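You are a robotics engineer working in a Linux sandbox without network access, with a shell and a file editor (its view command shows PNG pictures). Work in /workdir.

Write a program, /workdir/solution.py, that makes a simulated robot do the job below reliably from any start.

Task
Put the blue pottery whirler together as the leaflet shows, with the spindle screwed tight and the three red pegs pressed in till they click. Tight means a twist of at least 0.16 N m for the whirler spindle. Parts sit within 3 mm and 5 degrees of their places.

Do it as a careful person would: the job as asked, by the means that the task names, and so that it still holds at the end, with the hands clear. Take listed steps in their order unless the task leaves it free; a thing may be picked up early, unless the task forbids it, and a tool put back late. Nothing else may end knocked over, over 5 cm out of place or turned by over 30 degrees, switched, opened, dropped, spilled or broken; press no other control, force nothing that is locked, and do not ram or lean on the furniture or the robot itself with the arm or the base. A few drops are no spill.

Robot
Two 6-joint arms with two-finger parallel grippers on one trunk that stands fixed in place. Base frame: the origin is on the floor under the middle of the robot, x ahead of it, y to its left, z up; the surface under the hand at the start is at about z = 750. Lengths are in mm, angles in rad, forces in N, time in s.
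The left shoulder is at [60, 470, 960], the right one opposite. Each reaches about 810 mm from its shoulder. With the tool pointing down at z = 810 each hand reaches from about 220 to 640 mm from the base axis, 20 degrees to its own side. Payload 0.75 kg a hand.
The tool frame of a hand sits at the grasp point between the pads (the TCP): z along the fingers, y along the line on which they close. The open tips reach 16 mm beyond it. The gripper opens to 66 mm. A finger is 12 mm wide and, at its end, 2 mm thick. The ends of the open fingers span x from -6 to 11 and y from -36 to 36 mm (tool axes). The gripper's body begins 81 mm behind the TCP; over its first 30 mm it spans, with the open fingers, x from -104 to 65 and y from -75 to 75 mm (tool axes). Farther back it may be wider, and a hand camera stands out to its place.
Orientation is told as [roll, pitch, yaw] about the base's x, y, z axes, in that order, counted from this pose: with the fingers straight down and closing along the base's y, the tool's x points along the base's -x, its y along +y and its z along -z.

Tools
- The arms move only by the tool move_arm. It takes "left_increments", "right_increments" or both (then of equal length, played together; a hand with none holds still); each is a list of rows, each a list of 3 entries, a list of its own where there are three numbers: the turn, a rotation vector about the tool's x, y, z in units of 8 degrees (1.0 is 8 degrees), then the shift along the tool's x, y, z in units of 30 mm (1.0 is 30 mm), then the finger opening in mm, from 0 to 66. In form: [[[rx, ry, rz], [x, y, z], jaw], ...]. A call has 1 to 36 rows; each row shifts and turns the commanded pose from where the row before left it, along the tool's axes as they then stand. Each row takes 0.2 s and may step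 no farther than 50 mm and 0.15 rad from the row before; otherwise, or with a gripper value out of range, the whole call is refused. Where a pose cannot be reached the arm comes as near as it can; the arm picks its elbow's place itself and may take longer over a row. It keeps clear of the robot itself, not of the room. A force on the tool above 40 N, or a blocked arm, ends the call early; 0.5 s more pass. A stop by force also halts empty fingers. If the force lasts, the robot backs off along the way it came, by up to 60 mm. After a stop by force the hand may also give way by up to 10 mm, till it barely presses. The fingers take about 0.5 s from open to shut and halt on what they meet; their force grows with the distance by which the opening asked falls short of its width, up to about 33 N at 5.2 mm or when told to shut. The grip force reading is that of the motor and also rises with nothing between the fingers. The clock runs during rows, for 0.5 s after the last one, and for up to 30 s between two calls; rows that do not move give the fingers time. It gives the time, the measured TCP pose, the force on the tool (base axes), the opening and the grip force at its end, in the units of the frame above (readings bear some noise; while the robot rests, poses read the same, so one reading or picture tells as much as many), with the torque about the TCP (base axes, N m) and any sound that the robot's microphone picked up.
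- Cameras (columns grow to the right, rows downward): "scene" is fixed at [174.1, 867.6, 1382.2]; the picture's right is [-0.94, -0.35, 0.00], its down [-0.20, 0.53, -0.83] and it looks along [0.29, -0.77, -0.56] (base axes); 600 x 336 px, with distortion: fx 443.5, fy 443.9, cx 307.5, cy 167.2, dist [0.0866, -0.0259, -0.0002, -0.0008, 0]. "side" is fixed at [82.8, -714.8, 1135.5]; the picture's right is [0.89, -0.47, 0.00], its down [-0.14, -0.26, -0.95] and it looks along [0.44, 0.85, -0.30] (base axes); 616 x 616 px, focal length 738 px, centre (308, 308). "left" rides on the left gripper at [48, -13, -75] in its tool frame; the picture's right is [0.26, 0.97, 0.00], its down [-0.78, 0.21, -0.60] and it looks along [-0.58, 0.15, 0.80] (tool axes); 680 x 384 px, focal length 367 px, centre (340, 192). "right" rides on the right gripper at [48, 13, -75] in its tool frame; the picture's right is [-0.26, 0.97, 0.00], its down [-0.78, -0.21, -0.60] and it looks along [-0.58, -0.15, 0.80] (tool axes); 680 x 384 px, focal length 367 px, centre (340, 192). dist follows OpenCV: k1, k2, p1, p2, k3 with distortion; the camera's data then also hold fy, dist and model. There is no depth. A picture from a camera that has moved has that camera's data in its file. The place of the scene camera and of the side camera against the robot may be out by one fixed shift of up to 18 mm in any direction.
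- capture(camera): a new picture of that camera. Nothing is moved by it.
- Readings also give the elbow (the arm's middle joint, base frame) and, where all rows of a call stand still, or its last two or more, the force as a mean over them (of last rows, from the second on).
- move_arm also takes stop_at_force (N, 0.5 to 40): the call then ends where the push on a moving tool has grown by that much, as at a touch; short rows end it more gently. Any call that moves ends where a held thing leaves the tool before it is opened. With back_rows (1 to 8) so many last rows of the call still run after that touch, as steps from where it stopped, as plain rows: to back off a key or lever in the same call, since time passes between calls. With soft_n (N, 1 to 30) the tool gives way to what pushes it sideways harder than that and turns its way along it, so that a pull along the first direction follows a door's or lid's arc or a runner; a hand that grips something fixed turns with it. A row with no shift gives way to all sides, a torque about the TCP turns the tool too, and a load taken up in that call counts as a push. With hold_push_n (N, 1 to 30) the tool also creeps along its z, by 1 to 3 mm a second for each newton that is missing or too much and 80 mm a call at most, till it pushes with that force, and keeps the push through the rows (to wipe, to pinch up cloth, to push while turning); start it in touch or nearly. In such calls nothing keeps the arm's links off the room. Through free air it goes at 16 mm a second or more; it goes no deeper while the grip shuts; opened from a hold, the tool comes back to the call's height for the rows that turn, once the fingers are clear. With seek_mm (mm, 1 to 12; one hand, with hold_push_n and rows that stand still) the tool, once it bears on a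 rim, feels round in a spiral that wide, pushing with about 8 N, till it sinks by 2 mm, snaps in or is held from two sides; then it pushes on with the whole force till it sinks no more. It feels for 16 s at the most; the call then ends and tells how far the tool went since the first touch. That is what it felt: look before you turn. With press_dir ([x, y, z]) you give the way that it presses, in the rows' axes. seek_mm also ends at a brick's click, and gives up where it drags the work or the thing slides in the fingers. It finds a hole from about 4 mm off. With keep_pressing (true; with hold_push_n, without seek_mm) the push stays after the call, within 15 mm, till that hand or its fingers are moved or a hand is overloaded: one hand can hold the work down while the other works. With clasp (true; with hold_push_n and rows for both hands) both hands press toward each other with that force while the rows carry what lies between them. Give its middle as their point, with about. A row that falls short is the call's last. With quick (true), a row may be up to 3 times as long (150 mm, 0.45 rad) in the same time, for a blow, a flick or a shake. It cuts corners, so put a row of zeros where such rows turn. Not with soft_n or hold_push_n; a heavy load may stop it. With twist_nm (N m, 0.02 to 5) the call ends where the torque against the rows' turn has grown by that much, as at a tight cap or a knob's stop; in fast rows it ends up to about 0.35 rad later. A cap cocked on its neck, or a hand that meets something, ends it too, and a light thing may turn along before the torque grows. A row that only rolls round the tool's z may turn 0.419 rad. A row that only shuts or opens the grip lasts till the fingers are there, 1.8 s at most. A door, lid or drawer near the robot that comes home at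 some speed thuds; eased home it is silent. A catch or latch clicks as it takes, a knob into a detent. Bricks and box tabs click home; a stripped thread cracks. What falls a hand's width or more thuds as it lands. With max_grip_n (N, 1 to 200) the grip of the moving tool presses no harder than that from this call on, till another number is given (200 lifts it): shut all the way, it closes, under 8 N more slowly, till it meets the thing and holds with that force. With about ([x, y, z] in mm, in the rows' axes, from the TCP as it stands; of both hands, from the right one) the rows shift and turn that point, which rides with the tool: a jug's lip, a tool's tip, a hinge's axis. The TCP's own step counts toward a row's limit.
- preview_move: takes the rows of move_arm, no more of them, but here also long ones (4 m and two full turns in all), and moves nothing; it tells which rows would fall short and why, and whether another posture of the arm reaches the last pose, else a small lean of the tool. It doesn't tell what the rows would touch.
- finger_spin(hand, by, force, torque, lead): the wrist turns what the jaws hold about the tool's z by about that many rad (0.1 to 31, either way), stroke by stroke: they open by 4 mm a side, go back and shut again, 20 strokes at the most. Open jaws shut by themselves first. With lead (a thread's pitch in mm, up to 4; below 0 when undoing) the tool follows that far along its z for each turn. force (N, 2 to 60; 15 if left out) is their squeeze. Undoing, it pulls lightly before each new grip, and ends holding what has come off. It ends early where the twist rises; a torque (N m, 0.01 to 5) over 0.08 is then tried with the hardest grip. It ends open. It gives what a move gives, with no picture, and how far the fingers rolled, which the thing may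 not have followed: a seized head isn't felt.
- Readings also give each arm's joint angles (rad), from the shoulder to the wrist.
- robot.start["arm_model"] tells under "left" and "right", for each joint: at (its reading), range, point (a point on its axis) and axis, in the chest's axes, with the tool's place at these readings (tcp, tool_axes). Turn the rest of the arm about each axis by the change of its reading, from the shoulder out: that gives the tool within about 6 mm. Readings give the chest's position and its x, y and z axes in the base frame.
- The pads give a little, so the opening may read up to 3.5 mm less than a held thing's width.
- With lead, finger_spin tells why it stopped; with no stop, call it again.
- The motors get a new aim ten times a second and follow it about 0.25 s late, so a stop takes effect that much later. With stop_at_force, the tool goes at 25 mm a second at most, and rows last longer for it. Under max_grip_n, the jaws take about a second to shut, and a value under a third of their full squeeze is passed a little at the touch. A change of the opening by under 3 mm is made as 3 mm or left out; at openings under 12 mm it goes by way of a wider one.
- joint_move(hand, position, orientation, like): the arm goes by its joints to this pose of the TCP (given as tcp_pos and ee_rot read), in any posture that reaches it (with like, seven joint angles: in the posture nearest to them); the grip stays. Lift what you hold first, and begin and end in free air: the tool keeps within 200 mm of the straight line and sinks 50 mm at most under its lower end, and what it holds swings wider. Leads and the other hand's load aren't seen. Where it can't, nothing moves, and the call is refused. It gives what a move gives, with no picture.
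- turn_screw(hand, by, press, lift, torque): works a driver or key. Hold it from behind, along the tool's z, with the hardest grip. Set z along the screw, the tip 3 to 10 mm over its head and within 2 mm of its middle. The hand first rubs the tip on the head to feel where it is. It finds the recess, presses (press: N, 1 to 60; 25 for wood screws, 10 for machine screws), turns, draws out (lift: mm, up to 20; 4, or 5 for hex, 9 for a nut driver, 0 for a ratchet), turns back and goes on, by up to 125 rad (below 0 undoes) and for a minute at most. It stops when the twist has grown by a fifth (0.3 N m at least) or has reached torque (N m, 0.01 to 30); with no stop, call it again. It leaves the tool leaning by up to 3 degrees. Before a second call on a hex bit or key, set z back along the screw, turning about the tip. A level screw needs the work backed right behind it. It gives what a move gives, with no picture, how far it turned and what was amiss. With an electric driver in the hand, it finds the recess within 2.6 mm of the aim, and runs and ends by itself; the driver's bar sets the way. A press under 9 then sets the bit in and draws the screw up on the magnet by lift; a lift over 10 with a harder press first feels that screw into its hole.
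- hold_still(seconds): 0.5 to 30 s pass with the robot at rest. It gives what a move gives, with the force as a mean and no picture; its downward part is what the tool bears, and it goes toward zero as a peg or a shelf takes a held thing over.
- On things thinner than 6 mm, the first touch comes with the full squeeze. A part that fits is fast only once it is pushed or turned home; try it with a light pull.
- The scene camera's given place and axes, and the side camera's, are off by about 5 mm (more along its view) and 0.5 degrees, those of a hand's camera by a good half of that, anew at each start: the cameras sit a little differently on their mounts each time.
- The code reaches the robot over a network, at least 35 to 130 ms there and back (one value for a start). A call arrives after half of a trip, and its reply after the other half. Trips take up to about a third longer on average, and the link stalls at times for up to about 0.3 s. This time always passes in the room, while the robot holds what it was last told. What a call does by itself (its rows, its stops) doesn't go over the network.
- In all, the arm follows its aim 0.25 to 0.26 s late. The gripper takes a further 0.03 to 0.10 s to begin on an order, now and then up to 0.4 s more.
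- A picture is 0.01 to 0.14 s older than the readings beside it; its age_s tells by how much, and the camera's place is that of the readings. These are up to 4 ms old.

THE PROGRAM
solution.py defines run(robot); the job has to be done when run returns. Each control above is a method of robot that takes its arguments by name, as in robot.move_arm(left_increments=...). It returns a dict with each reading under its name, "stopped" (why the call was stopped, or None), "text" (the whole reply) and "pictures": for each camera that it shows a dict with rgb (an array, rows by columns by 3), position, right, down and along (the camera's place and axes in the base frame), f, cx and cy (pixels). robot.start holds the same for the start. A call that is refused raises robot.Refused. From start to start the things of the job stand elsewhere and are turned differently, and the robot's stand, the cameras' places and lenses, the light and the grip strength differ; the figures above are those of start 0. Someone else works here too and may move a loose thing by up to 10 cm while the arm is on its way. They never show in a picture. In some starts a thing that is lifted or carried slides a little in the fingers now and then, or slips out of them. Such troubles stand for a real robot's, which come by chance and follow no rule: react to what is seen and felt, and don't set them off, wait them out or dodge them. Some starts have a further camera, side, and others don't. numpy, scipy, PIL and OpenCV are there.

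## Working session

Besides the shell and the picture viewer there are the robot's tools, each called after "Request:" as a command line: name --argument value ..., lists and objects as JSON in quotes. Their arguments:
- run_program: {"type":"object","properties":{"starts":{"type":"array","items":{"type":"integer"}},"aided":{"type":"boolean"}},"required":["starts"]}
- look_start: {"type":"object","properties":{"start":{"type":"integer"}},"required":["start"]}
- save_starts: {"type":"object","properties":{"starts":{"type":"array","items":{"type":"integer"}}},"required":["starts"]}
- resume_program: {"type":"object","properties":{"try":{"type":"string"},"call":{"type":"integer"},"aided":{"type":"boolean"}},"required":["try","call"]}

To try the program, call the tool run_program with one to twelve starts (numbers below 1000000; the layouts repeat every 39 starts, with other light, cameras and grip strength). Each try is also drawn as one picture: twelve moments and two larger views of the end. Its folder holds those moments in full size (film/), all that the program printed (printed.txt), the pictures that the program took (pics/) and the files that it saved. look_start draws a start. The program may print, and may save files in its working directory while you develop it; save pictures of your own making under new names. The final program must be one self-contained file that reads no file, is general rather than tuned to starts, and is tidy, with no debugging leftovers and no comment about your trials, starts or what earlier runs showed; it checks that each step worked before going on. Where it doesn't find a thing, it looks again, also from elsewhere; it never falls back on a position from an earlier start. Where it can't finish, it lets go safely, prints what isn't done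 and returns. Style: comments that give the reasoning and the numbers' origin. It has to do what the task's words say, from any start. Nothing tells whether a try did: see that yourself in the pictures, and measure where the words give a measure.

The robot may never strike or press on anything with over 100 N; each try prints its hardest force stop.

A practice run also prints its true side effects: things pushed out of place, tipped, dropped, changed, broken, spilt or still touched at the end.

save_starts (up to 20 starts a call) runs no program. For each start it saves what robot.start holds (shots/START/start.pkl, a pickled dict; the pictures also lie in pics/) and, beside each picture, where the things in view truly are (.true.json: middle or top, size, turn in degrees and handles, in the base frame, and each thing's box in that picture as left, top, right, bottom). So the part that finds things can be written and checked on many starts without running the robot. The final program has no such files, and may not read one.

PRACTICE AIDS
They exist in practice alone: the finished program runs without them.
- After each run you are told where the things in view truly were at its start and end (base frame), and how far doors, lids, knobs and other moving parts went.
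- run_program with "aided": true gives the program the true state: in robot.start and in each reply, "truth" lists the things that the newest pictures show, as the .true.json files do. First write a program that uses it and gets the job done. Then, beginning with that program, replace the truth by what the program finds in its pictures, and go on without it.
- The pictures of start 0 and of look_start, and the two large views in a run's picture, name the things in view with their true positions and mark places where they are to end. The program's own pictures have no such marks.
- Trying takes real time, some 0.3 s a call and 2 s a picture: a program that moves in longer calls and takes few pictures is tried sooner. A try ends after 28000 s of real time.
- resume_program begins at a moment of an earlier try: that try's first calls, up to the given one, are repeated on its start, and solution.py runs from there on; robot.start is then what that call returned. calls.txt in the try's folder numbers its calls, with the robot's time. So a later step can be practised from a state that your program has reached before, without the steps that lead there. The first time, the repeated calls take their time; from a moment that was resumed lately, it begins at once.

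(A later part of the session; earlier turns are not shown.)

```bash
cd /workdir && cat src/p6_eyes.py src/p7_plan.py
```

```text
# ------------------------------------------- looking: calibration and search

def area(step, height=0.0):
    """Places all over the stretch that the hands can reach."""
    return grid(np.arange(200, 760, step), np.arange(-400, 580, step), [TABLE + height])


def ray(pixel):
    """A pixel's direction in a hand camera's frame."""
    return unit(np.r_[np.array(pixel) - (340, 192), 367.4])


def resting(shape):
    """How well a part's pose is known from the top it rests on, before a fit."""
    return doubt([10, 10, 1.5, 10, 10, 15] if shape in (PEG, SPINDLE) else [10, 10, 0.7, 0.5, 0.5, 15])


class Eyes:
    """Moves the hands about to look: calibrates the arms and finds the parts."""

    def __init__(self, robot):
        self.robot, self.room = robot, Room()
        self.left, self.right = self.arms = Arm(robot, 'left'), Arm(robot, 'right')
        self.left.other, self.right.other = self.right, self.left
        self.views = []
        self.foot = None
        self.chance = np.random.default_rng(0)

    def travel(self, arm, goal):
        """Take the arm to a posture; the other one waits out of the way."""
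        for mover, target in ((arm.other, PARKED), (arm, goal)):
            if np.abs(mover.q - target).max() > (0.06 if mover is not arm else 0.001):
                way = self.room.route(mover, target)
                if way is None:
                    raise Trouble(f'no free way for the {mover.name} hand')
                if not mover.follow(way, 30 if mover.load else 44):
                    raise Trouble(mover.reply['stopped'])

    def look(self, arm):
        view = View(self.robot.capture(camera=arm.name)['pictures'][arm.name], arm)
        self.views = self.views[-30:] + [view]
        return view

    def stands(self, arm, target, distances, steepest=90, flattest=40, count=1500):
        """Random postures in which the target shows between the open fingertips."""
        pick = self.chance.uniform
        aim = ray((340, 125))
        cameras = (shift(target) @ turn(Z, pick(-np.pi, np.pi, count))
                   @ turn(Y, (90 - pick(flattest, steepest, count)) * DEG) @ shift(np.outer(pick(*distances, count), Z))
                   @ turn(Z, pick(-np.pi, np.pi, count)) @ FINGERS_DOWN @ turn(np.cross(aim, Z)))
        q = arm.solve(cameras @ inv(arm.lens()))
        return q[arm.leeway(q) > 0.03]

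    def go_to_best(self, arm, postures, costs, margin=20.0):
        """Go to the cheapest of the postures that is clear and can be got to; an empty hand opens there."""
        order = np.argsort(costs)[:400]
        for first in range(0, len(order), 40):
            batch = postures[order[first:first + 40]]
            for goal in batch[self.room.clearance(arm, batch, OPEN, arm.load) > margin][:4]:
                if self.room.route(arm, goal) is not None:
                    self.travel(arm, goal)
                    if arm.jaw != OPEN and not arm.load:
                        arm.grip(OPEN)
                    return True
        return False

    # The fingertips give each camera's place on its hand, and the foot, seen from
    # several sides, gives the joints' zeros: in truth it stays where it is.

    def see_fingers(self, arm, view):
        """The middle of the open fingertips in the camera's frame."""
        view.free[:] = 1
        guess = best_poses([view], OpenFingers, view.tool[None], grid(*[spread(12, 2)] * 3), 1.5, 1)[0][1]
        fit = Fit(OpenFingers, guess, [view], doubt([5, 5, 5, 0.3, 0.3, 0.3]), 2)
        if fit.match < 0.5:
            return None
        arm.error[6:9] += (spot(view.tool) - spot(fit.pose)) @ view.tool[:3, :3]
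        return carry(inv(view.camera) @ fit.pose, FINGERTIP * Z[None])[0]

    def see_foot(self, view):
        """The foot's fit in a view whose place may still be centimetres off, or None."""
        loose = doubt([30, 30, 30, 5, 5, 0.1])
        fits = [Fit(FOOT, pose, [view], loose, 6)
                for height in (-20, -7, 7, 20) for _, pose, _ in scan([view], FOOT, area(6, height), 6)[:1]]
        fits = [fit for fit in fits if fit.match > 0.4 and fit.tint > 0.45 and fit.visible > 0.45]
        if not fits:
            return None
        # The dome's outline fits nearly as well at other tilts, so those are tried too.
        best = max(fits, key=lambda fit: fit.match * fit.visible ** 0.3)
        fits = [Fit(FOOT, nudge(best.pose, np.r_[0, 0, 0, tilt]), [view], loose, 4) for tilt in circle(3 * DEG, 0, 4)]
        best = max(fits + [best], key=lambda fit: fit.match)
        return best if best.match > 0.68 else None

    def adjust(self, tips, sightings):
        """Least squares for both arms' errors and the foot's place; gives the covariance and each sighting's misfit."""
        size = len(ERROR_SIZES)
        scales = np.r_[ERROR_SIZES, ERROR_SIZES, 100, 100]
        owners, q, seen, weights = (np.array(column) for column in zip(*sightings))

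        def misfits(state):
            values, rows, feet = state * scales, [state[:-2]], seen.copy()
            for arm, error in zip(self.arms, (values[:size], values[size:-2])):
                if tips[arm] is not None:
                    rows.append((carry(arm.lens(error), tips[arm][None])[0] - FINGERTIP * Z) / 0.35)
                if arm in owners:
                    feet[owners == arm] = arm.camera(q[owners == arm], error) @ seen[owners == arm]
            off = np.c_[spot(feet) - np.r_[values[-2:], TABLE], -feet[:, 1, 2], feet[:, 0, 2]]
            return np.concatenate(rows + [(weights @ off[..., None]).ravel()])

        state = np.r_[self.left.error, self.right.error, self.foot.middle[:2]] / scales
        for _ in range(5):
            misfit = misfits(state)
            slopes = np.array([misfits(state + 1e-4 * step) - misfit for step in np.eye(len(state))]).T / 1e-4
            trust = 1 / (1 + (misfit / 4) ** 2)  # A poor sighting must not drag the rest along.
            covariance = inv(slopes.T @ (slopes * trust[:, None]) + 1e-6 * np.eye(len(state)))
            state -= covariance @ slopes.T @ (trust * misfit)
        values = state * scales
        self.left.error, self.right.error = values[:size], values[size:-2]
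        self.foot.pose = shift(np.r_[values[-2:], TABLE])
        return covariance * np.outer(scales, scales), norm(misfit[-5 * len(q):].reshape(-1, 5), axis=1)

    def telling_stands(self, arm, covariance):
        """Postures to see the foot from, and how little each would tell about this arm."""
        size = len(ERROR_SIZES)
        own = np.r_[np.arange(size) + (size if arm is self.right else 0), -2, -1]
        q = self.stands(arm, self.foot.middle, (215, 400), flattest=28, count=5000)[:500]
        seen = inv(arm.camera(q)) @ self.foot.pose
        slopes = [between(self.foot.pose, arm.camera(q, arm.error + 1e-3 * step) @ seen) / 1e-3 / step.sum()
                  for step in np.diag(ERROR_SIZES)]
        slopes = np.stack(slopes + [np.tile(-axis, (len(q), 1)) for axis in np.eye(6)[:2]], 2)
        noise = np.outer(norm(spot(seen), axis=1) / 250, [0.4, 0.4, 0.6, 0.3 * DEG, 0.3 * DEG])
        slopes = slopes[:, :5] / noise[..., None]
        gain = np.linalg.slogdet(np.eye(5) + slopes @ covariance[np.ix_(own, own)] @ slopes.transpose(0, 2, 1))[1]
        return q, 0.15 * np.abs(q - arm.q).max(1) - gain

    def calibrate(self):
        self.views = [View(self.robot.start['pictures'][arm.name], arm) for arm in self.arms]
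        self.learn_wood()
        tips = {arm: self.see_fingers(arm, view) for arm, view in zip(self.arms, self.views)}
        for _ in range(3):
            self.learn_wood()
            self.find_foot()
            if self.sight_foot(tips):
                return self.learn_wood()
            # Sightings that keep disagreeing mean that the foot was moved meanwhile.
            self.views = [self.look(arm) for arm in self.arms]
            for arm in self.arms:
                arm.error = np.r_[np.zeros(6), arm.error[6:9], np.zeros(9)]
        raise Trouble('the arms could not be calibrated on the foot')

    def sight_foot(self, tips, wanted=8):
        """Gather sightings till each arm has enough that agree; tells whether it has."""
        sightings, covariance = [], np.diag(np.r_[ERROR_SIZES, ERROR_SIZES, 30, 30] ** 2)
        for _ in range(3 * wanted + 2):
            counts = {arm: sum(sighting[0] is arm for sighting in sightings) for arm in self.arms}
            arm = self.right if counts[self.right] < wanted else self.left
            if counts[arm] >= wanted:
                return True
            # At first the hand may be 30 mm from where it seems to be.
            if not self.go_to_best(arm, *self.telling_stands(arm, covariance), margin=45 if counts[arm] < 2 else 22):
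                break
            view = self.look(arm)
            fit = self.see_foot(view)
            if fit:
                sightings.append((arm, view.q, inv(view.camera) @ fit.pose, self.weights(fit, view)))
                covariance, misfits = self.adjust(tips, sightings)
                TRACE('calib', arm, fit, misfits.max())
                if counts[arm] >= 4 and misfits.max() > 7:  # Five errors of size 1 make about 2.2.
                    del sightings[misfits.argmax()]
                    covariance, _ = self.adjust(tips, sightings)
        return False

    @staticmethod
    def weights(fit, view):
        """What turns a sighting's errors in place and tilt into independent ones of size 1."""
        # Edges are good to about half a pixel; the joints' readings to 0.15 mm and 0.05 degrees.
        covariance = inv(fit.knowledge / 0.5 ** 2 + doubt([30, 30, 30, 5, 5, 0.1]))[:5, :5]
        sight = spot(fit.pose) - view.eye
        covariance[:3, :3] += (0.15 ** 2 + (0.05 * DEG * norm(sight)) ** 2) * np.eye(3) + np.outer(sight, sight) / 1e6
        covariance[3:, 3:] += (0.15 * DEG) ** 2 * np.eye(2)
        return inv(np.linalg.cholesky(covariance))

    def learn_wood(self):
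        """Bring the views up to date, and take the table's colour in each camera from them."""
        for view in self.views:
            view.place()
        for arm in self.arms:
            tints = np.hstack([view.wood() for view in self.views if view.arm is arm])
            if tints.shape[1] > 50:
                arm.wood = np.median(tints, 1)

    def find_foot(self):
        """The foot roughly, from the newest pictures or else from further ones."""
        self.room.things, self.room.wall = [], 540.0
        views = self.views
        for _ in range(14):
            fits = [fit for fit in map(self.see_foot, views) if fit]
            if fits:
                place = spot(max(fits, key=lambda fit: fit.match * fit.visible).pose)
                self.foot = Thing(FOOT, shift(np.r_[place[:2], TABLE]))
                # The leaflet cannot stand nearer than the foot's far rim.
                self.room.things, self.room.wall = [self.foot], place[0] + 80
                return
            views = [self.explore(self.views, area(10))]
        raise Trouble('the foot is nowhere to be seen')

    def explore(self, views, wanted, gaze=(300, 440)):
        """Take the picture that shows most of those wanted places which the views have not."""
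        def shown(view, camera, mask):
            # A place counts only if a part on it would show whole, from near and steep enough.
            local = carry(inv(camera), wanted + 10 * Z)
            pixels = local[..., :2] / np.maximum(local[..., 2:], 1) * view.focal + view.centre
            inland = cv2.distanceTransform(np.pad(mask[1:-1, 1:-1], 1), cv2.DIST_L2, 3)
            room = view.look_up(inland, pixels) * local[..., 2] / view.focal
            distance = norm(local, axis=-1)
            return np.clip(room / 30, 0, 1) * (distance < 500) * (spot(camera)[..., 2:] - TABLE > 0.6 * distance)

        # Parts are laid out round the foot, so places near it come first; those under large things are no use.
        large = [thing for thing in self.room.things if thing.shape in (FOOT, HEAD, LEAFLET)]
        need = np.exp(-(apart(wanted, self.foot.middle if self.foot else wanted.mean(0)) / 280) ** 2)
        need *= self.room.distance(wanted + 20 * Z, table=False) > 0
        for view in views:
            need *= 1 - 0.7 * shown(view, view.camera, view.beside(large))
        options = []
        for arm in self.arms:
            targets = wanted[self.chance.choice(len(wanted), 2000, p=(need + 1e-9) / (need + 1e-9).sum())]
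            q = self.stands(arm, targets, gaze, flattest=45, count=2000)[:150]
            if len(q):
                gain = shown(self.views[0], arm.camera(q), self.views[0].between_fingers(arm)) @ need
                options.append((-gain / (1 + 0.05 * np.abs(q - arm.q).max(1)), q, arm))
        for costs, q, arm in sorted(options, key=lambda option: option[0].min()):
            if self.go_to_best(arm, q, costs):
                return self.look(arm)
        raise Trouble('no place to look from')

    def find_leaflet(self):
        places = grid(self.foot.middle[0] + np.arange(80, 340, 8), np.arange(-250, 450, 12), [TABLE])
        poses = turn(Z, SHEET.headings) @ LEANING
        for _ in range(4):
            guess = best_poses(self.views, SHEET, poses, places, 7, 1)[0][1]
            fit = Fit(SHEET, guess, self.views, doubt([20, 20, 1, 0.5, 0.5, 5]), 10)
            TRACE('leaflet', fit)
            if fit.match > 0.4 and fit.tint > 0.45:
                self.room.things.append(Thing(LEAFLET, fit.pose))
                return
            self.explore([], places[places[:, 0] < self.foot.middle[0] + 230][::5])

    def search(self, shape, views, places, count):
        """Up to count new parts of this shape that two or more of the views agree on."""
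        known = [thing for thing in self.room.things if thing.shape is not BOARD]
        model, found = RIM if shape is HEAD else shape, []
        for score, guess, best in scan(views, model, places, STEPS[shape], known)[:4 * count]:
            if len(found) == count or score < 0.56:
                break
            fit = Fit(model, guess, best, resting(shape), 0.8 * STEPS[shape])
            if shape is HEAD:
                guess = best_poses(best, HEAD, turn(Z, HEAD.headings), spot(fit.pose)[None], 2)[0][1]
                fit = Fit(HEAD, guess, best, resting(HEAD))
            thing = Thing(shape, fit.pose)
            apart_from_others = all(other.distance(thing.middle[None]) > 3 and norm(other.middle - thing.middle) > 14
                                    for other in known + found)
            TRACE('search', score, fit, len(best), apart_from_others)
            if len(best) > 1 and fit.match > 0.42 and score + fit.match > 1.12 and apart_from_others:
                found.append(thing)
        return found

    def find_board(self, ring, views):
        """The board, from a ring that sits on one of its posts; or None."""
        poses = (turn(Z, BOARD.headings)[:, None] @ shift(-POSTS)).reshape(-1, 4, 4)
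        place = np.r_[spot(ring.pose)[:2], TABLE + POST_TOP]
        views = sorted(views, key=lambda view: -view.shows(place + circle(60, 0, 12)).mean() / norm(view.eye - place))[:4]
        scores = np.mean([view.rate(BOARD, poses, place[None], 3)[:, 0] for view in views], 0)
        fits = [Fit(BOARD, shift(place) @ poses[k], views, resting(BOARD), 4) for k in np.argsort(-scores)[:5]]
        fit = max(fits, key=lambda fit: fit.match)
        TRACE('board', scores.max(), fit)
        return Thing(BOARD, fit.pose) if fit.match > 0.35 else None

    def survey(self):
        """Look about till every part is found."""
        room = self.room
        self.find_leaflet()
        for _ in range(6):
            for _ in range(3):
                self.explore(self.views, area(12))
            for shape, count, height in ((HEAD, 1, 0), (PEG, 3, 0), (WASHER, 2, POST_TOP), (SPINDLE, 1, 0)):
                if len(room.of(shape)) < count:
                    room.things += self.search(shape, self.views, area(STEPS[shape], height), count - len(room.of(shape)))
            board = len(room.of(WASHER)) == 2 and not room.of(BOARD) and self.find_board(room.of(WASHER)[0], self.views)
            if board:  # The ball ring is on the post that holds no washer; a close look will confirm it.
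                posts = carry(board.pose, POSTS)
                free = np.min([apart(posts, washer.middle) for washer in room.of(WASHER)], 0).argmax()
                room.things += [board, Thing(BALL_RING, shift(posts[free]))]
            if [len(room.of(shape)) for shape in (HEAD, PEG, SPINDLE, BOARD)] == [1, 3, 1, 1]:
                room.unknown = 0.0
                return
        raise Trouble('not all parts could be found')


STEPS = {FOOT: 6, HEAD: 5, SPINDLE: 4, PEG: 3, WASHER: 3, BALL_RING: 3}  # The search's grid for each part.


# ------------------------------------------------------------ planning grips

class Hold:
    """One way to pinch a part, given in the part's frame; it may be spun about the part's axis.

    The pinched point is at height on that axis, and the tool is tilted about the
    line of the pinch. thickness lies between the pads, each finger stays gap off
    it on the way there, and the tips reach depth beyond it. Where room is short,
    the hand comes in off centre (slide) or across (skew), and the closing fingers
    bring the part round.
    """

    def __init__(self, thickness, gap, depth, height, tilt, slide=0.0, skew=0.0, cost=0.0, lengthwise=False):
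        self.thickness, self.pad = thickness, np.array([PAD_X, 0, FINGERTIP - depth])
        self.jaw = thickness + 2 * gap + 0.4 * abs(skew)
        self.cost = cost + 0.25 * abs(slide) + 0.05 * abs(skew)
        pinch = turn(X, np.pi / 2 * lengthwise) @ FINGERS_DOWN @ turn(Y, tilt * DEG) @ shift(-self.pad)
        self.tool = shift(height * Z) @ pinch
        self.entry = shift(height * Z) @ turn(X, skew * DEG) @ shift(slide * Y) @ pinch

    def suits(self, shape):
        """Whether the fingers miss the rest of the part, on the way in and when shut."""
        way = self.entry @ shift(np.outer([0, -8, -16, -24], Z))
        fingers = [carry(way[:, None], both_fingers(FINGER, self.jaw)), carry(self.tool, both_fingers(FINGER, self.thickness + 4))]
        return min(shape.distance(points).min() for points in fingers) > 0.9


def both_ways(*sizes):
    return np.unique(np.r_[sizes, np.negative(sizes)])


def pin_holds(thickness, gap, depth, heights, cost=0.0):
    """Spindle and pegs lie flat and end upright, so a tool tilted by about 45 degrees to their
    axis is equally far from the vertical at both ends of the way. Larger tilts serve to
    lay them down elsewhere."""
    plain = grid(heights, both_ways(42, 46, 50, 55, 60, 66, 78, 90, 104, 118, 132), [0], [0])
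    tilts = both_ways(46, 60, 75, 90, 105, 120, 134)
    awkward = np.r_[grid(heights, tilts, both_ways(gap - 2), [0]), grid(heights[:1], tilts, [0], both_ways(18, 36))]
    return [Hold(thickness, gap, depth, *way, cost + 0.02 * abs(way[0] - heights[0])) for way in np.r_[plain, awkward]]


HOLDS = {
    SPINDLE: pin_holds(16, 8, 4.5, [4, 14, 24]) + pin_holds(34.6, 6, 5, [-20], 1.0),
    PEG: pin_holds(16, 7, 3.2, [5, 11]) + [Hold(42, 6, 3.5, 0, tilt, cost=0.5, lengthwise=True) for tilt in (0, 180)],
    WASHER: [Hold(38, 7, 4, 3.5, tilt) for tilt in both_ways(0, 8, 16, 24, 32, 40, 46)],
    BALL_RING: [Hold(38, 7, 4.5, 4, tilt) for tilt in both_ways(0, 8, 16, 24, 32, 40, 46)],
    # The spokes leave room for 8 mm of fingertip beside the hub.
    HEAD: [Hold(42, 6, 7.5, HEAD_TOP, tilt) for tilt in both_ways(0, 4, 8)],
    FOOT: [Hold(48, 8, 4, 37, tilt) for tilt in both_ways(0, 10, 20, 30, 40, 50)],
}
HOLDS = {shape: [hold for hold in holds if hold.suits(shape)] for shape, holds in HOLDS.items()}
LAST_LOOK = shift([14, 0, -70])  # From here, in the frame of a grip, the part shows whole.
DETOUR = 2.5  # The cost of laying a part down and taking it anew, on the scale of effort.


def effort(arm, tools, jaws, things, askew=0.4):
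    """How awkward tool poses are (inf: impossible), with the ways back along the tool and straight up."""
    costs = np.full(tools.shape[:-2], np.inf)
    # Fingers that close askew to the table would scrape it with one tip.
    chosen = (tools[..., 2, 2] < -0.3) & (np.abs(tools[..., 2, 1]) < askew)
    tools, jaws = tools[chosen], np.broadcast_to(jaws, chosen.shape)[chosen]
    if len(tools):
        q = arm.solve(np.array([tools, tools @ shift(-20 * Z), shift(55 * Z) @ tools, tools @ LAST_LOOK]))
        leeway, room = arm.leeway(q).min(0), Room(things, unknown=0.0)
        least = np.where((leeway > 0) & (np.abs(q - q[0]).max((0, 2)) < 0.7), 7.0, 0.0)
        for postures, opening, reserve in zip(q, (jaws, jaws, jaws, np.full(len(jaws), OPEN)), (0, 0, 3, 3)):
            good = least > 0.6
            if good.any():
                least[good] = np.minimum(least[good], room.clearance(arm, postures[good], opening[good]) - reserve)
        cost = (0.12 * (7 - least) + 3 * np.maximum(0.25 - leeway, 0) + 3 * np.abs(tools[:, 2, 1])
                + 0.15 * np.abs(q[0, :, 3]) + 1.3 * (np.pi - lean(tools)) ** 2)
        costs[chosen] = np.where(least > 0.6, cost, np.inf)
    return costs


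def best_spins(arm, shape, poses, grips, jaws, things, askew=0.4):
    """For each pose of a part and each grip: the least effort, and the spin about its axis that gives it."""
    spins = turn(Z, around(6 if shape is HEAD else 72))
    costs = effort(arm, poses[:, None, None] @ spins @ np.array(grips)[:, None], np.array(jaws)[:, None], things, askew)
    return costs.min(2), spins[costs.argmin(2)]


def free_places(arms, things, shape, count=12):
    """Poses in which a part could lie free on the table, first those that both hands reach best."""
    room = Room(things)
    # The table begins about 420 in front of the leaflet and is wider than it.
    places = spot(room.of(LEAFLET)[0].pose) * [1, 1, 0] + grid(np.arange(-360, -100, 12), spread(260, 12), [TABLE])
    room_there = np.min([room.distance(places + height * Z, table=False) for height in (8, 32, 110)], 0)
    places, chosen = places[room_there > min(shape.radius + 20, 90)], []
    reach = np.max([apart(places, spot(arm.shoulder)) for arm in arms], 0)
    for place in places[np.argsort(reach)]:
        if len(chosen) < count and all(apart(place, other) > 50 for other in chosen):
            chosen.append(place)
    headings = around(12) if shape in (PEG, SPINDLE) else [0.0]
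    return (shift(np.reshape(chosen, (-1, 1, 3))) @ turn(Z, headings) @ shape.rests[0]).reshape(-1, 4, 4)


def plan(arms, thing, places, now, later):
    """How to get a part to one of places: arm, hold, its spin, and where to lay the part down first (or None).

    now are the things round it at present, later those when its turn comes.
    """
    def costs(arm, poses, holds, things, grip='tool', askew=0.4):
        grips, jaws = zip(*[(getattr(hold, grip), hold.jaw) for hold in holds])
        return best_spins(arm, thing.shape, poses, grips, jaws, things, askew)

    holds, options = np.array(HOLDS[thing.shape]), []
    own = np.array([hold.cost for hold in holds])
    plain = np.array([np.array_equal(hold.tool, hold.entry) for hold in holds])
    # Holds that differ only in how the hand comes in are alike at the place.
    _, first, alike = np.unique([hold.tool.round(3) for hold in holds], True, True, axis=0)
    puts = {arm: costs(arm, places, holds[first], later)[0].min(0)[alike.ravel()] + own for arm in arms}
    for arm in arms:
        usable = np.flatnonzero(np.isfinite(puts[arm]))
        if len(usable):
            (take,), (spins,) = costs(arm, thing.pose[None], holds[usable], later, 'entry')
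            k = (take + puts[arm][usable]).argmin()
            options.append((take[k] + puts[arm][usable[k]], arm, holds[usable[k]], spins[k], None))
    if not any(option[0] < 2 + DETOUR for option in options):
        rests = free_places(arms, set(now + later), thing.shape)
        onward = np.full(len(rests), 12.0)  # Even without a way on from there, a better place is a gain.
        for arm in arms if len(rests) else []:
            few = np.argsort(puts[arm] + 9 * ~plain)[:6]
            onward = np.minimum(onward, (costs(arm, rests, holds[few], later, askew=0.01)[0] + puts[arm][few]).min(1))
        rests, onward = rests[np.argsort(onward)[:60]], np.sort(onward)[:60]
        for arm in arms if len(rests) else []:
            (take,), (spins,) = costs(arm, thing.pose[None], holds, now, 'entry')
            few = np.argsort(take + own)[:8]
            totals = (take + own)[few] + costs(arm, rests, holds[few], now, askew=0.01)[0] + onward[:, None] + DETOUR
            where, k = np.unravel_index(totals.argmin(), totals.shape)
            options.append((totals.min(), arm, holds[few[k]], spins[few[k]], rests[where]))
    total, *best = min(options, key=lambda option: option[0], default=[np.inf])
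    TRACE('plan', thing, total, *best)
    if np.isinf(total):
        raise Trouble(f'no way to take the {thing.shape.name}')
    return best
```

```bash
cd /workdir && cat src/p8_hands.py src/p9_job.py
```

```text
# ------------------------------------------------------ taking and laying down

class Hands(Eyes):
    """Takes parts up, lowers them onto things and lets them go."""

    def line(self, arm, goal, pace=20.0, **options):
        """Move the tool straight to a pose."""
        start = arm.pose
        step = between(start, goal)
        shares = np.linspace(0, 1, 2 + int(norm(step[:3]) / 28))[1:]
        if not arm.follow(arm.solve(nudge(start, np.outer(shares, step))), pace, **options):
            raise Trouble(arm.reply['stopped'])

    def besides(self, thing):
        return [other for other in self.room.things if other is not thing]

    @staticmethod
    def refit(thing, view, reach=8.0, turns=(0.0,), prior=None):
        """Fit a standing or lying part to a new view, near where it was."""
        poses = nudge(thing.pose, np.outer(turns, np.eye(6)[5]))
        offsets = grid(spread(reach, 1.3), spread(reach, 1.3), [0])
        guess = best_poses([view], thing.shape, poses, offsets, 1.2, 1)[0][1]
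        return Fit(thing.shape, guess, [view], resting(thing.shape) if prior is None else prior, 2)

    def grasp(self, arm, thing, hold, spin):
        """Look at a part from close by and grip it."""
        arm.jaw = OPEN
        self.travel(arm, arm.solve(thing.pose @ spin @ hold.entry @ LAST_LOOK))
        turns = spread(12, 6) * DEG if thing.shape in (PEG, SPINDLE, HEAD) else [0.0]
        fit = self.refit(thing, self.look(arm), turns=turns)
        TRACE('before', thing, fit)
        if fit.match < 0.5 or fit.tint < 0.45:
            raise Missing(thing)
        thing.pose = fit.pose if thing.shape is HEAD else aligned(fit.pose, thing.pose)
        goal = thing.pose @ spin @ hold.entry
        arm.jaw = hold.jaw
        self.line(arm, goal @ shift(-18 * Z))
        miss = arm.settle(goal @ shift(-14 * Z), hold.pad, 1.3)
        TRACE('near', miss[:3])
        self.line(arm, goal @ shift(-1 * Z), 8)
        miss = arm.settle(goal, hold.pad, 1.3, tries=3)
        TRACE('at', miss[:3], arm.force)
        arm.grip(0, 4)
        TRACE('gripped', arm.width, between(arm.pose, goal)[:3], arm.force)
        self.room.things.remove(thing)
        # Where the hand has missed its aim, the part lies off it the other way, except between the pads.
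        off = spot(inv(arm.pose) @ goal) * [1, 0, 1]
        arm.load, arm.hold, arm.bare_sag = Thing(thing.shape, shift(off) @ inv(spin @ hold.tool)), hold, arm.sag
        arm.load.part = thing
        self.check_grip(arm)

    def take(self, arm, thing, hold, spin):
        self.grasp(arm, thing, hold, spin)
        self.line(arm, shift(55 * Z) @ arm.pose)
        TRACE('lifted', arm.width, arm.force, arm.sag * 1000)
        self.check_grip(arm)

    @staticmethod
    def check_grip(arm):
        # The pads give by up to 3.5, and a hexagon may turn from its corners onto its flats.
        if not -7 < arm.width - arm.hold.thickness < 3.5:
            raise Trouble(f'the {arm.load.shape.name} is not between the fingers')

    @staticmethod
    def see_load(arm, view):
        """Fit the held part to a view. The pads fix it sideways; between them it may have slid or swung."""
        load, pad = arm.load, arm.hold.pad
        poses = view.tool @ shift(pad) @ turn(Y, spread(16, 4) * DEG) @ shift(-pad) @ load.pose
        offsets = grid(spread(7, 1), [0], spread(6, 1.5)) @ view.tool[:3, :3].T
        guess = best_poses([view], load.shape, poses, offsets, 0.8, 1)[0][1]
        fit = Fit(load.shape, guess, [view], doubt([3, 0.5, 3, 1, 6, 1], view.tool), 1.5)
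        TRACE('load', load, inv(view.tool) @ fit.pose, fit)
        if fit.match < 0.45:
            raise Trouble(f'the {load.shape.name} does not lie in the fingers as it should')
        load.pose = view.load.pose = inv(view.tool) @ fit.pose

    def best_put(self, arm, places):
        """The one of places that the load is best put at, spun as suits the hand."""
        costs, spins = best_spins(arm, arm.load.shape, places, [inv(arm.load.pose)], [arm.hold.jaw], self.room.things)
        if np.isinf(costs.min(initial=np.inf)):
            raise Trouble(f'no way to put the {arm.load.shape.name} down')
        return places[costs.argmin()] @ spins[costs.argmin(), 0]

    def hover(self, arm, place, height, point, within):
        """Bring a point of the load exactly over its place."""
        goal = shift(height * Z) @ place @ inv(arm.load.pose)
        miss = arm.settle(goal, carry(arm.load.pose, np.array([point]))[0], within, (1, 1, 0.35))
        TRACE('hover', height, miss[:3])

    def lower(self, arm, place, low, step=4.0):
        """Step the load down till it is at low over its place or sinks no more; gives its height."""
        def height():
            return spot(arm.pose @ arm.load.pose)[2] - spot(place)[2]

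        stalls = 0
        while height() > low and stalls < 3:
            before = height()
            # A stalled step is repeated a little longer, which pushes a few newtons harder.
            self.line(arm, shift((max(before - step, low - 2) - 2 * stalls) * Z) @ place @ inv(arm.load.pose), 10, free=False)
            stalls = stalls + 1 if height() > before - 0.7 else 0
            TRACE('lower', spot(arm.pose @ arm.load.pose) - spot(place), arm.force, arm.width, arm)
        return height()

    def let_go(self, arm, pose):
        """Open the fingers, note the part at pose, and back off along the tool."""
        thing, tool = arm.load.part, arm.pose
        arm.grip(arm.hold.jaw, 4)
        thing.pose, arm.load, arm.sag = pose, None, arm.bare_sag
        self.room.things.append(thing)
        TRACE('released', between(tool, arm.pose)[:3])
        self.line(arm, tool @ shift(-24 * Z), 12)
        arm.jaw = OPEN
        self.line(arm, tool @ LAST_LOOK)

    def lay_down(self, arm, rests):
        """Lay the load on the table, in the handiest of these poses."""
        rest = self.best_put(arm, rests)
        self.travel(arm, arm.solve(shift(50 * Z) @ rest @ inv(arm.load.pose)))
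        self.check_grip(arm)
        self.line(arm, shift(14 * Z) @ rest @ inv(arm.load.pose))
        self.lower(arm, rest, 0.0, 7)
        held = arm.pose @ arm.load.pose
        self.let_go(arm, shift((spot(held) - spot(rest)) * [1, 1, 0]) @ rest)


# -------------------------------------------------------------------- the job

# Heights over the table in the finished whirler: each part rests on the one below.
SPINDLE_SEAT = FOOT_TOP - HEX_BOTTOM
SPINDLE_START = SPINDLE_SEAT + 7  # Where the thread begins to take.
SHAFT_TOP = SPINDLE_SEAT + SPINDLE_TOP
HEAD_SEAT = SPINDLE_SEAT + HEX_TOP + 2 * THICKNESS[WASHER] + THICKNESS[BALL_RING]


class Job(Hands):
    """The steps of the leaflet."""

    def __init__(self, robot):
        super().__init__(robot)
        self.stack = []  # The parts that are on the foot.
        self.head = None

    def seat(self, height):
        return shift(spot(self.foot.pose) + height * Z)

    def look_at_whirler(self, arm, near):
        """Look at the whirler from a posture near this one, past whatever the hand holds."""
        mark = self.head or self.foot
        q = near + self.chance.normal(size=(3000, 6)) * 75 / LEVERS
        q = q[arm.leeway(q) > 0.02]
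        view, cameras = self.views[-1], arm.camera(q)
        local = carry(inv(cameras), carry(mark.pose, mark.shape.skin[::2]))
        pixels = local[..., :2] / np.maximum(local[..., 2:], 1) * view.focal + view.centre
        shown = view.look_up(view.between_fingers(arm, arm.width if arm.load else OPEN, arm.load), pixels).mean(1)
        sight = spot(cameras) - mark.middle
        costs = (-4 * shown + norm(sight, axis=1) / 150 + np.abs(unit(sight)[:, 2] - 0.75) * 2
                 + np.abs((q - near) * LEVERS).max(1) / 250)
        if not self.go_to_best(arm, q, costs):
            raise Trouble('no place to see the whirler from')
        view = self.look(arm)
        if arm.load:
            self.check_grip(arm)
            self.see_load(arm, view)
        self.see_whirler(view)
        return view

    def see_whirler(self, view):
        """Bring the places of the foot and all that is on it up to date."""
        if self.head:
            fit = self.refit(self.head, view.past([]), 6, spread(60, 3) * DEG, doubt([10, 10, 1.5, 1, 1, 15]))
        else:
            level = Thing(FOOT, shift(np.r_[self.foot.middle[:2], TABLE]))
            fit = self.refit(level, view.past(self.stack), 6)
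        TRACE('whirler', self.head or self.foot, fit)
        if fit.match < 0.5 or fit.tint < 0.45:
            raise Missing(self.foot)
        mark = self.head or self.foot
        step = between(mark.pose, fit.pose) * [1, 1, 1, 0, 0, mark is self.head]
        change = nudge(mark.pose, step) @ inv(mark.pose)
        for thing in [self.foot] + self.stack:
            thing.pose = (change if thing.shape in (HEAD, PEG) else shift(step[:3])) @ thing.pose

    def fetch(self, thing, places):
        """Take a part in a grip that suits one of places, laying it down first if need be; gives the arm."""
        for _ in range(4):
            arm, hold, spin, rest = plan(self.arms, thing, places, self.besides(thing), self.besides(thing))
            self.take(arm, thing, hold, spin)
            if rest is None:
                return arm
            self.lay_down(arm, rest[None])
        raise Trouble(f'no good grip on the {thing.shape.name}')

    def bring_over(self, arm, places, entry, point):
        """Hold the load just over where it meets the whirler, entry above its place; gives that place."""
        place = self.best_put(arm, places())
        self.look_at_whirler(arm, arm.solve(shift((entry + 40) * Z) @ place @ inv(arm.load.pose)))
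        place = self.best_put(arm, places())
        self.travel(arm, arm.solve(shift((entry + 22) * Z) @ place @ inv(arm.load.pose)))
        self.hover(arm, place, entry + 12, point, 2.0)
        self.check_grip(arm)
        self.see_load(arm, self.look(arm))
        place = aligned(place, arm.pose @ arm.load.pose)
        self.hover(arm, place, entry + 4, point, 0.7)
        return place

    def slip_on(self, thing, height):
        """Slide a ring or the head down the shaft to this height."""
        def places():
            return self.seat(height)[None] @ turn(Z, around(18)[:3] if thing.shape is HEAD else [0.0])

        arm = self.fetch(thing, places())
        entry = SHAFT_TOP - height
        place = self.bring_over(arm, places, entry, (0, 0, 0))
        self.lower(arm, place, entry - 8)
        left = self.lower(arm, place, 1.5, 12)
        TRACE('left', left)
        self.let_go(arm, place)
        self.stack.append(thing)
        if thing.shape is HEAD:
            self.head = thing
        view = self.look(arm)
        self.see_whirler(view)
        TRACE('check', thing, Fit(thing.shape, thing.pose, [view], doubt([1, 1, 2, 2, 2, 10]), 2))

    def mount_place(self):
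        """Where the foot must stand for the left hand to work on it from straight above."""
        here, shoulder = spot(self.foot.pose), spot(self.left.shoulder)
        # With its wrist 400 over the table, the arm reaches 556 from the shoulder.
        if apart(here, shoulder) < 556:
            return here
        places = here + grid(spread(200, 8), spread(200, 8), [0])
        places = places[(np.abs(apart(places, shoulder) - 525) < 15) & (places[:, 0] > self.room.of(LEAFLET)[0].pose[0, 3] - 330)]
        ways = np.linspace(here, places, 12)[2:]
        # Small parts can be taken out of the way; the others must be passed by.
        large = Room([thing for thing in self.room.things if thing.shape in (BOARD, HEAD)])
        small = Room(self.room.of(PEG) + self.room.of(SPINDLE) + self.room.of(LEAFLET))
        tight = [np.maximum(need - room.distance(ways + height * Z, table=False), 0).max(0)
                 for room, height, need in ((large, 12, 85), (large, 33, 85), (small, 8, 85))]
        return places[(apart(places, here) + 20 * tight[0] + 20 * tight[1] + 0.5 * tight[2]).argmin()]

    def make_room(self, place):
        """Move the small parts that would be in the foot's way, or out of reach once the head is on."""
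        head = Thing(HEAD, shift(place + HEAD_SEAT * Z))
        feet = [Thing(FOOT, pose) for pose in shift(np.linspace(spot(self.foot.pose), place, 4)[1:])]
        for thing in self.room.of(SPINDLE) + self.room.of(PEG):
            for _ in range(3):
                now = self.besides(thing)
                later = [other for other in now if other is not self.foot] + feet
                if thing.shape is PEG:
                    later = [other for other in later if other.shape in (FOOT, PEG, BOARD, LEAFLET)] + [head]
                    places = shift(carry(head.pose, BOSSES) - PEG_SHOULDER * Z)
                else:
                    places = shift(place + SPINDLE_START * Z)[None]
                arm, hold, spin, rest = plan(self.arms, thing, places, now, later)
                if rest is None:
                    break
                self.take(arm, thing, hold, spin)
                self.lay_down(arm, rest[None])

    def drag_foot(self, place):
        """The foot is too heavy to lift, but it slides when pulled by its boss with about 20 N."""
        arm, holds = self.left, HOLDS[FOOT]
        poses = shift(np.linspace(spot(self.foot.pose), place, 3))
        tools = poses[:, None, None] @ turn(Z, around(72)) @ np.array([hold.tool for hold in holds])[:, None]
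        costs = effort(arm, tools, holds[0].jaw, self.besides(self.foot), 0.01).sum(0)
        how, spin = np.unravel_index(costs.argmin(), costs.shape)
        TRACE('drag', place, costs.min(), holds[how])
        if np.isinf(costs.min()):
            raise Trouble('no way to pull the foot within reach')
        self.grasp(arm, self.foot, holds[how], turn(Z, around(72)[spin]))
        goal = shift(place - spot(self.foot.pose)) @ arm.pose
        for _ in range(30):
            way = between(arm.pose, goal)
            if norm(way[:2]) < 8:
                break
            pull = arm.bend(15 * unit(way[:3] * [1, 1, 0]), arm.hold.pad)
            self.line(arm, nudge(goal, -way * [1, 1, 0, 0, 0, 0] * max(1 - 20 / norm(way[:2]), 0)), 6, free=False, bend=pull)
            TRACE('pull', between(arm.pose, goal)[:3], arm.force, arm.width)
            self.check_grip(arm)
        self.line(arm, arm.pose, 6, free=False)
        self.let_go(arm, shift(np.r_[spot(arm.pose @ arm.load.pose)[:2], TABLE]))
        self.see_whirler(self.look(arm))

    def stand_spindle(self, spindle):
        """Set the spindle's thread into the foot's hole, where it stands by itself."""
        def places():
            return self.seat(SPINDLE_START)[None]

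        arm = self.fetch(spindle, places())
        place = self.bring_over(arm, places, FOOT_TOP - SPINDLE_TIP - SPINDLE_START, SPINDLE_TIP * Z)
        left = self.lower(arm, place, -1)
        TRACE('left', left)
        self.let_go(arm, place)
        self.stack.append(spindle)

    def see_spindle(self, spindle, view):
        """Fit the spindle's height and the turn of its hexagon; gives how far it is from home."""
        poses = self.seat(SPINDLE_SEAT) @ turn(Z, around(60)[:10])
        guess = best_poses([view], SPINDLE, poses, grid(spread(2, 1), spread(2, 1), np.arange(-1, 9.5)), 1, 1)[0][1]
        fit = Fit(SPINDLE, guess, [view], doubt([0.5, 0.5, 3, 2, 2, 10]), 1.5)
        TRACE('spindle', fit)
        if fit.match < 0.5:
            raise Missing(spindle)
        spindle.pose = aligned(shift(spot(fit.pose)), fit.pose)
        return spot(fit.pose)[2] - spot(self.seat(SPINDLE_SEAT))[2]

    def over_spindle(self, spindle, tips, spins, roll):
        """The left hand's pose on the spindle's axis with its fingertips at this height on it, nearest to a roll."""
        tools = spindle.pose @ shift((tips + FINGERTIP) * Z) @ turn(Z, spins) @ FINGERS_DOWN
        return tools[np.abs(self.left.solve(tools)[:, 5] - roll).argmin()]

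    def screw_in(self, spindle):
        """Run the spindle down by its shaft, in strokes of the wrist."""
        arm = self.left
        arm.jaw = OPEN
        self.travel(arm, arm.solve(self.over_spindle(spindle, HEX_TOP + 6, around(72), 2.7) @ LAST_LOOK))
        view = self.look(arm)
        self.see_whirler(view)
        self.see_spindle(spindle, view)
        arm.jaw = 34
        self.line(arm, self.over_spindle(spindle, HEX_TOP + 18, around(72), 2.7))
        # The thread has 7 to go at 1.5 a turn, and a stroke is 5.4 rad: six strokes, if none slips.
        for _ in range(12):
            miss = arm.settle(self.over_spindle(spindle, HEX_TOP + 7, around(720), 2.7), within=1.0)
            arm.grip(0)
            width = arm.width
            home = not arm.roll(-2.7, 0.2, twist_nm=0.12)
            TRACE('stroke', miss[:3], width, arm.twist, arm.force, home)
            arm.grip(30, 2)
            arm.roll(2.7, 0.4)
            left = self.see_spindle(spindle, self.look(arm))
            if left < (1.5 if home else 0.4):
                return
        raise Trouble('the spindle does not run down')

    def tighten(self, spindle):
        """The pads slip on the round shaft, so the last twist is given on the hexagon."""
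        arm = self.left
        goal = self.over_spindle(spindle, HEX_BOTTOM + 4, around(6) + 30 * DEG, 2.2)
        arm.jaw = 48
        self.line(arm, shift(20 * Z) @ goal)
        arm.settle(goal, within=1.2)
        arm.grip(0, 4)
        TRACE('hex', arm.width)
        arm.roll(-2.0, 0.06, twist_nm=0.15)
        # The reading holds about 0.1 N m of the wrist's own friction. At about 0.6 the foot would turn along.
        for _ in range(40):
            arm.roll(arm.aim[5] - 0.02, 0.03)
            TRACE('tighten', arm.q[5], (arm.aim[5] - arm.q[5]) * 1000, arm.twist)
            if arm.twist > 0.5:
                break
        arm.roll(arm.q[5], 0.05)
        arm.grip(48)
        self.line(arm, shift(30 * Z) @ arm.pose)
        arm.jaw = OPEN
        self.line(arm, shift(50 * Z) @ arm.pose)
        view = self.look(arm)
        self.see_whirler(view)
        TRACE('home', self.see_spindle(spindle, view))

    def free_bosses(self):
        places = self.head.pose @ shift(BOSSES - PEG_SHOULDER * Z)
        return places[[all(apart(spot(place), part.middle) > 20 for part in self.stack if part.shape is PEG) for place in places]]

    def press_in(self, peg):
        arm = self.fetch(peg, self.free_bosses())
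        place = self.bring_over(arm, self.free_bosses, PEG_SHOULDER - PEG_TIP, PEG_TIP * Z)
        self.lower(arm, place, 0.5)
        tip = carry(arm.load.pose, PEG_TIP * Z[None])[0]
        for force in range(4, 34, 4):
            held = arm.pose @ arm.load.pose
            self.line(arm, shift(-2 * Z) @ arm.pose, 3, free=False, bend=arm.bend(-force * Z, tip))
            TRACE('press', force, spot(arm.pose @ arm.load.pose) - spot(place), (arm.pose @ arm.load.pose)[:2, 2] / DEG, arm.force, arm.width)
            if 'click' in arm.reply['text']:
                break
        self.line(arm, arm.pose, 3, free=False)
        self.let_go(arm, place)
        self.stack.append(peg)
        view = self.look(arm)
        self.see_whirler(view)
        TRACE('check', peg, Fit(PEG, peg.pose, [view], doubt([1, 1, 4, 3, 3, 10]), 3))

    def assemble(self):
        self.calibrate()
        self.survey()
        for t in self.room.things: TRACE('thing', t)
        TRACE('step', self)
        room = self.room
        place = self.mount_place()
        self.make_room(place)
        if apart(place, self.foot.middle) > 1:
            self.drag_foot(place)
        (spindle,), (ring,), (head,), washers = room.of(SPINDLE), room.of(BALL_RING), room.of(HEAD), room.of(WASHER)
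        self.stand_spindle(spindle)
        self.screw_in(spindle)
        self.tighten(spindle)
        height = SPINDLE_SEAT + HEX_TOP
        for part in (washers[0], ring, washers[1], head):
            self.slip_on(part, height)
            height += THICKNESS.get(part.shape, 0)
        TRACE('step', self)
        for peg in sorted(room.of(PEG), key=lambda peg: peg.middle[1]):
            self.press_in(peg)
        self.travel(self.left, PARKED)
```

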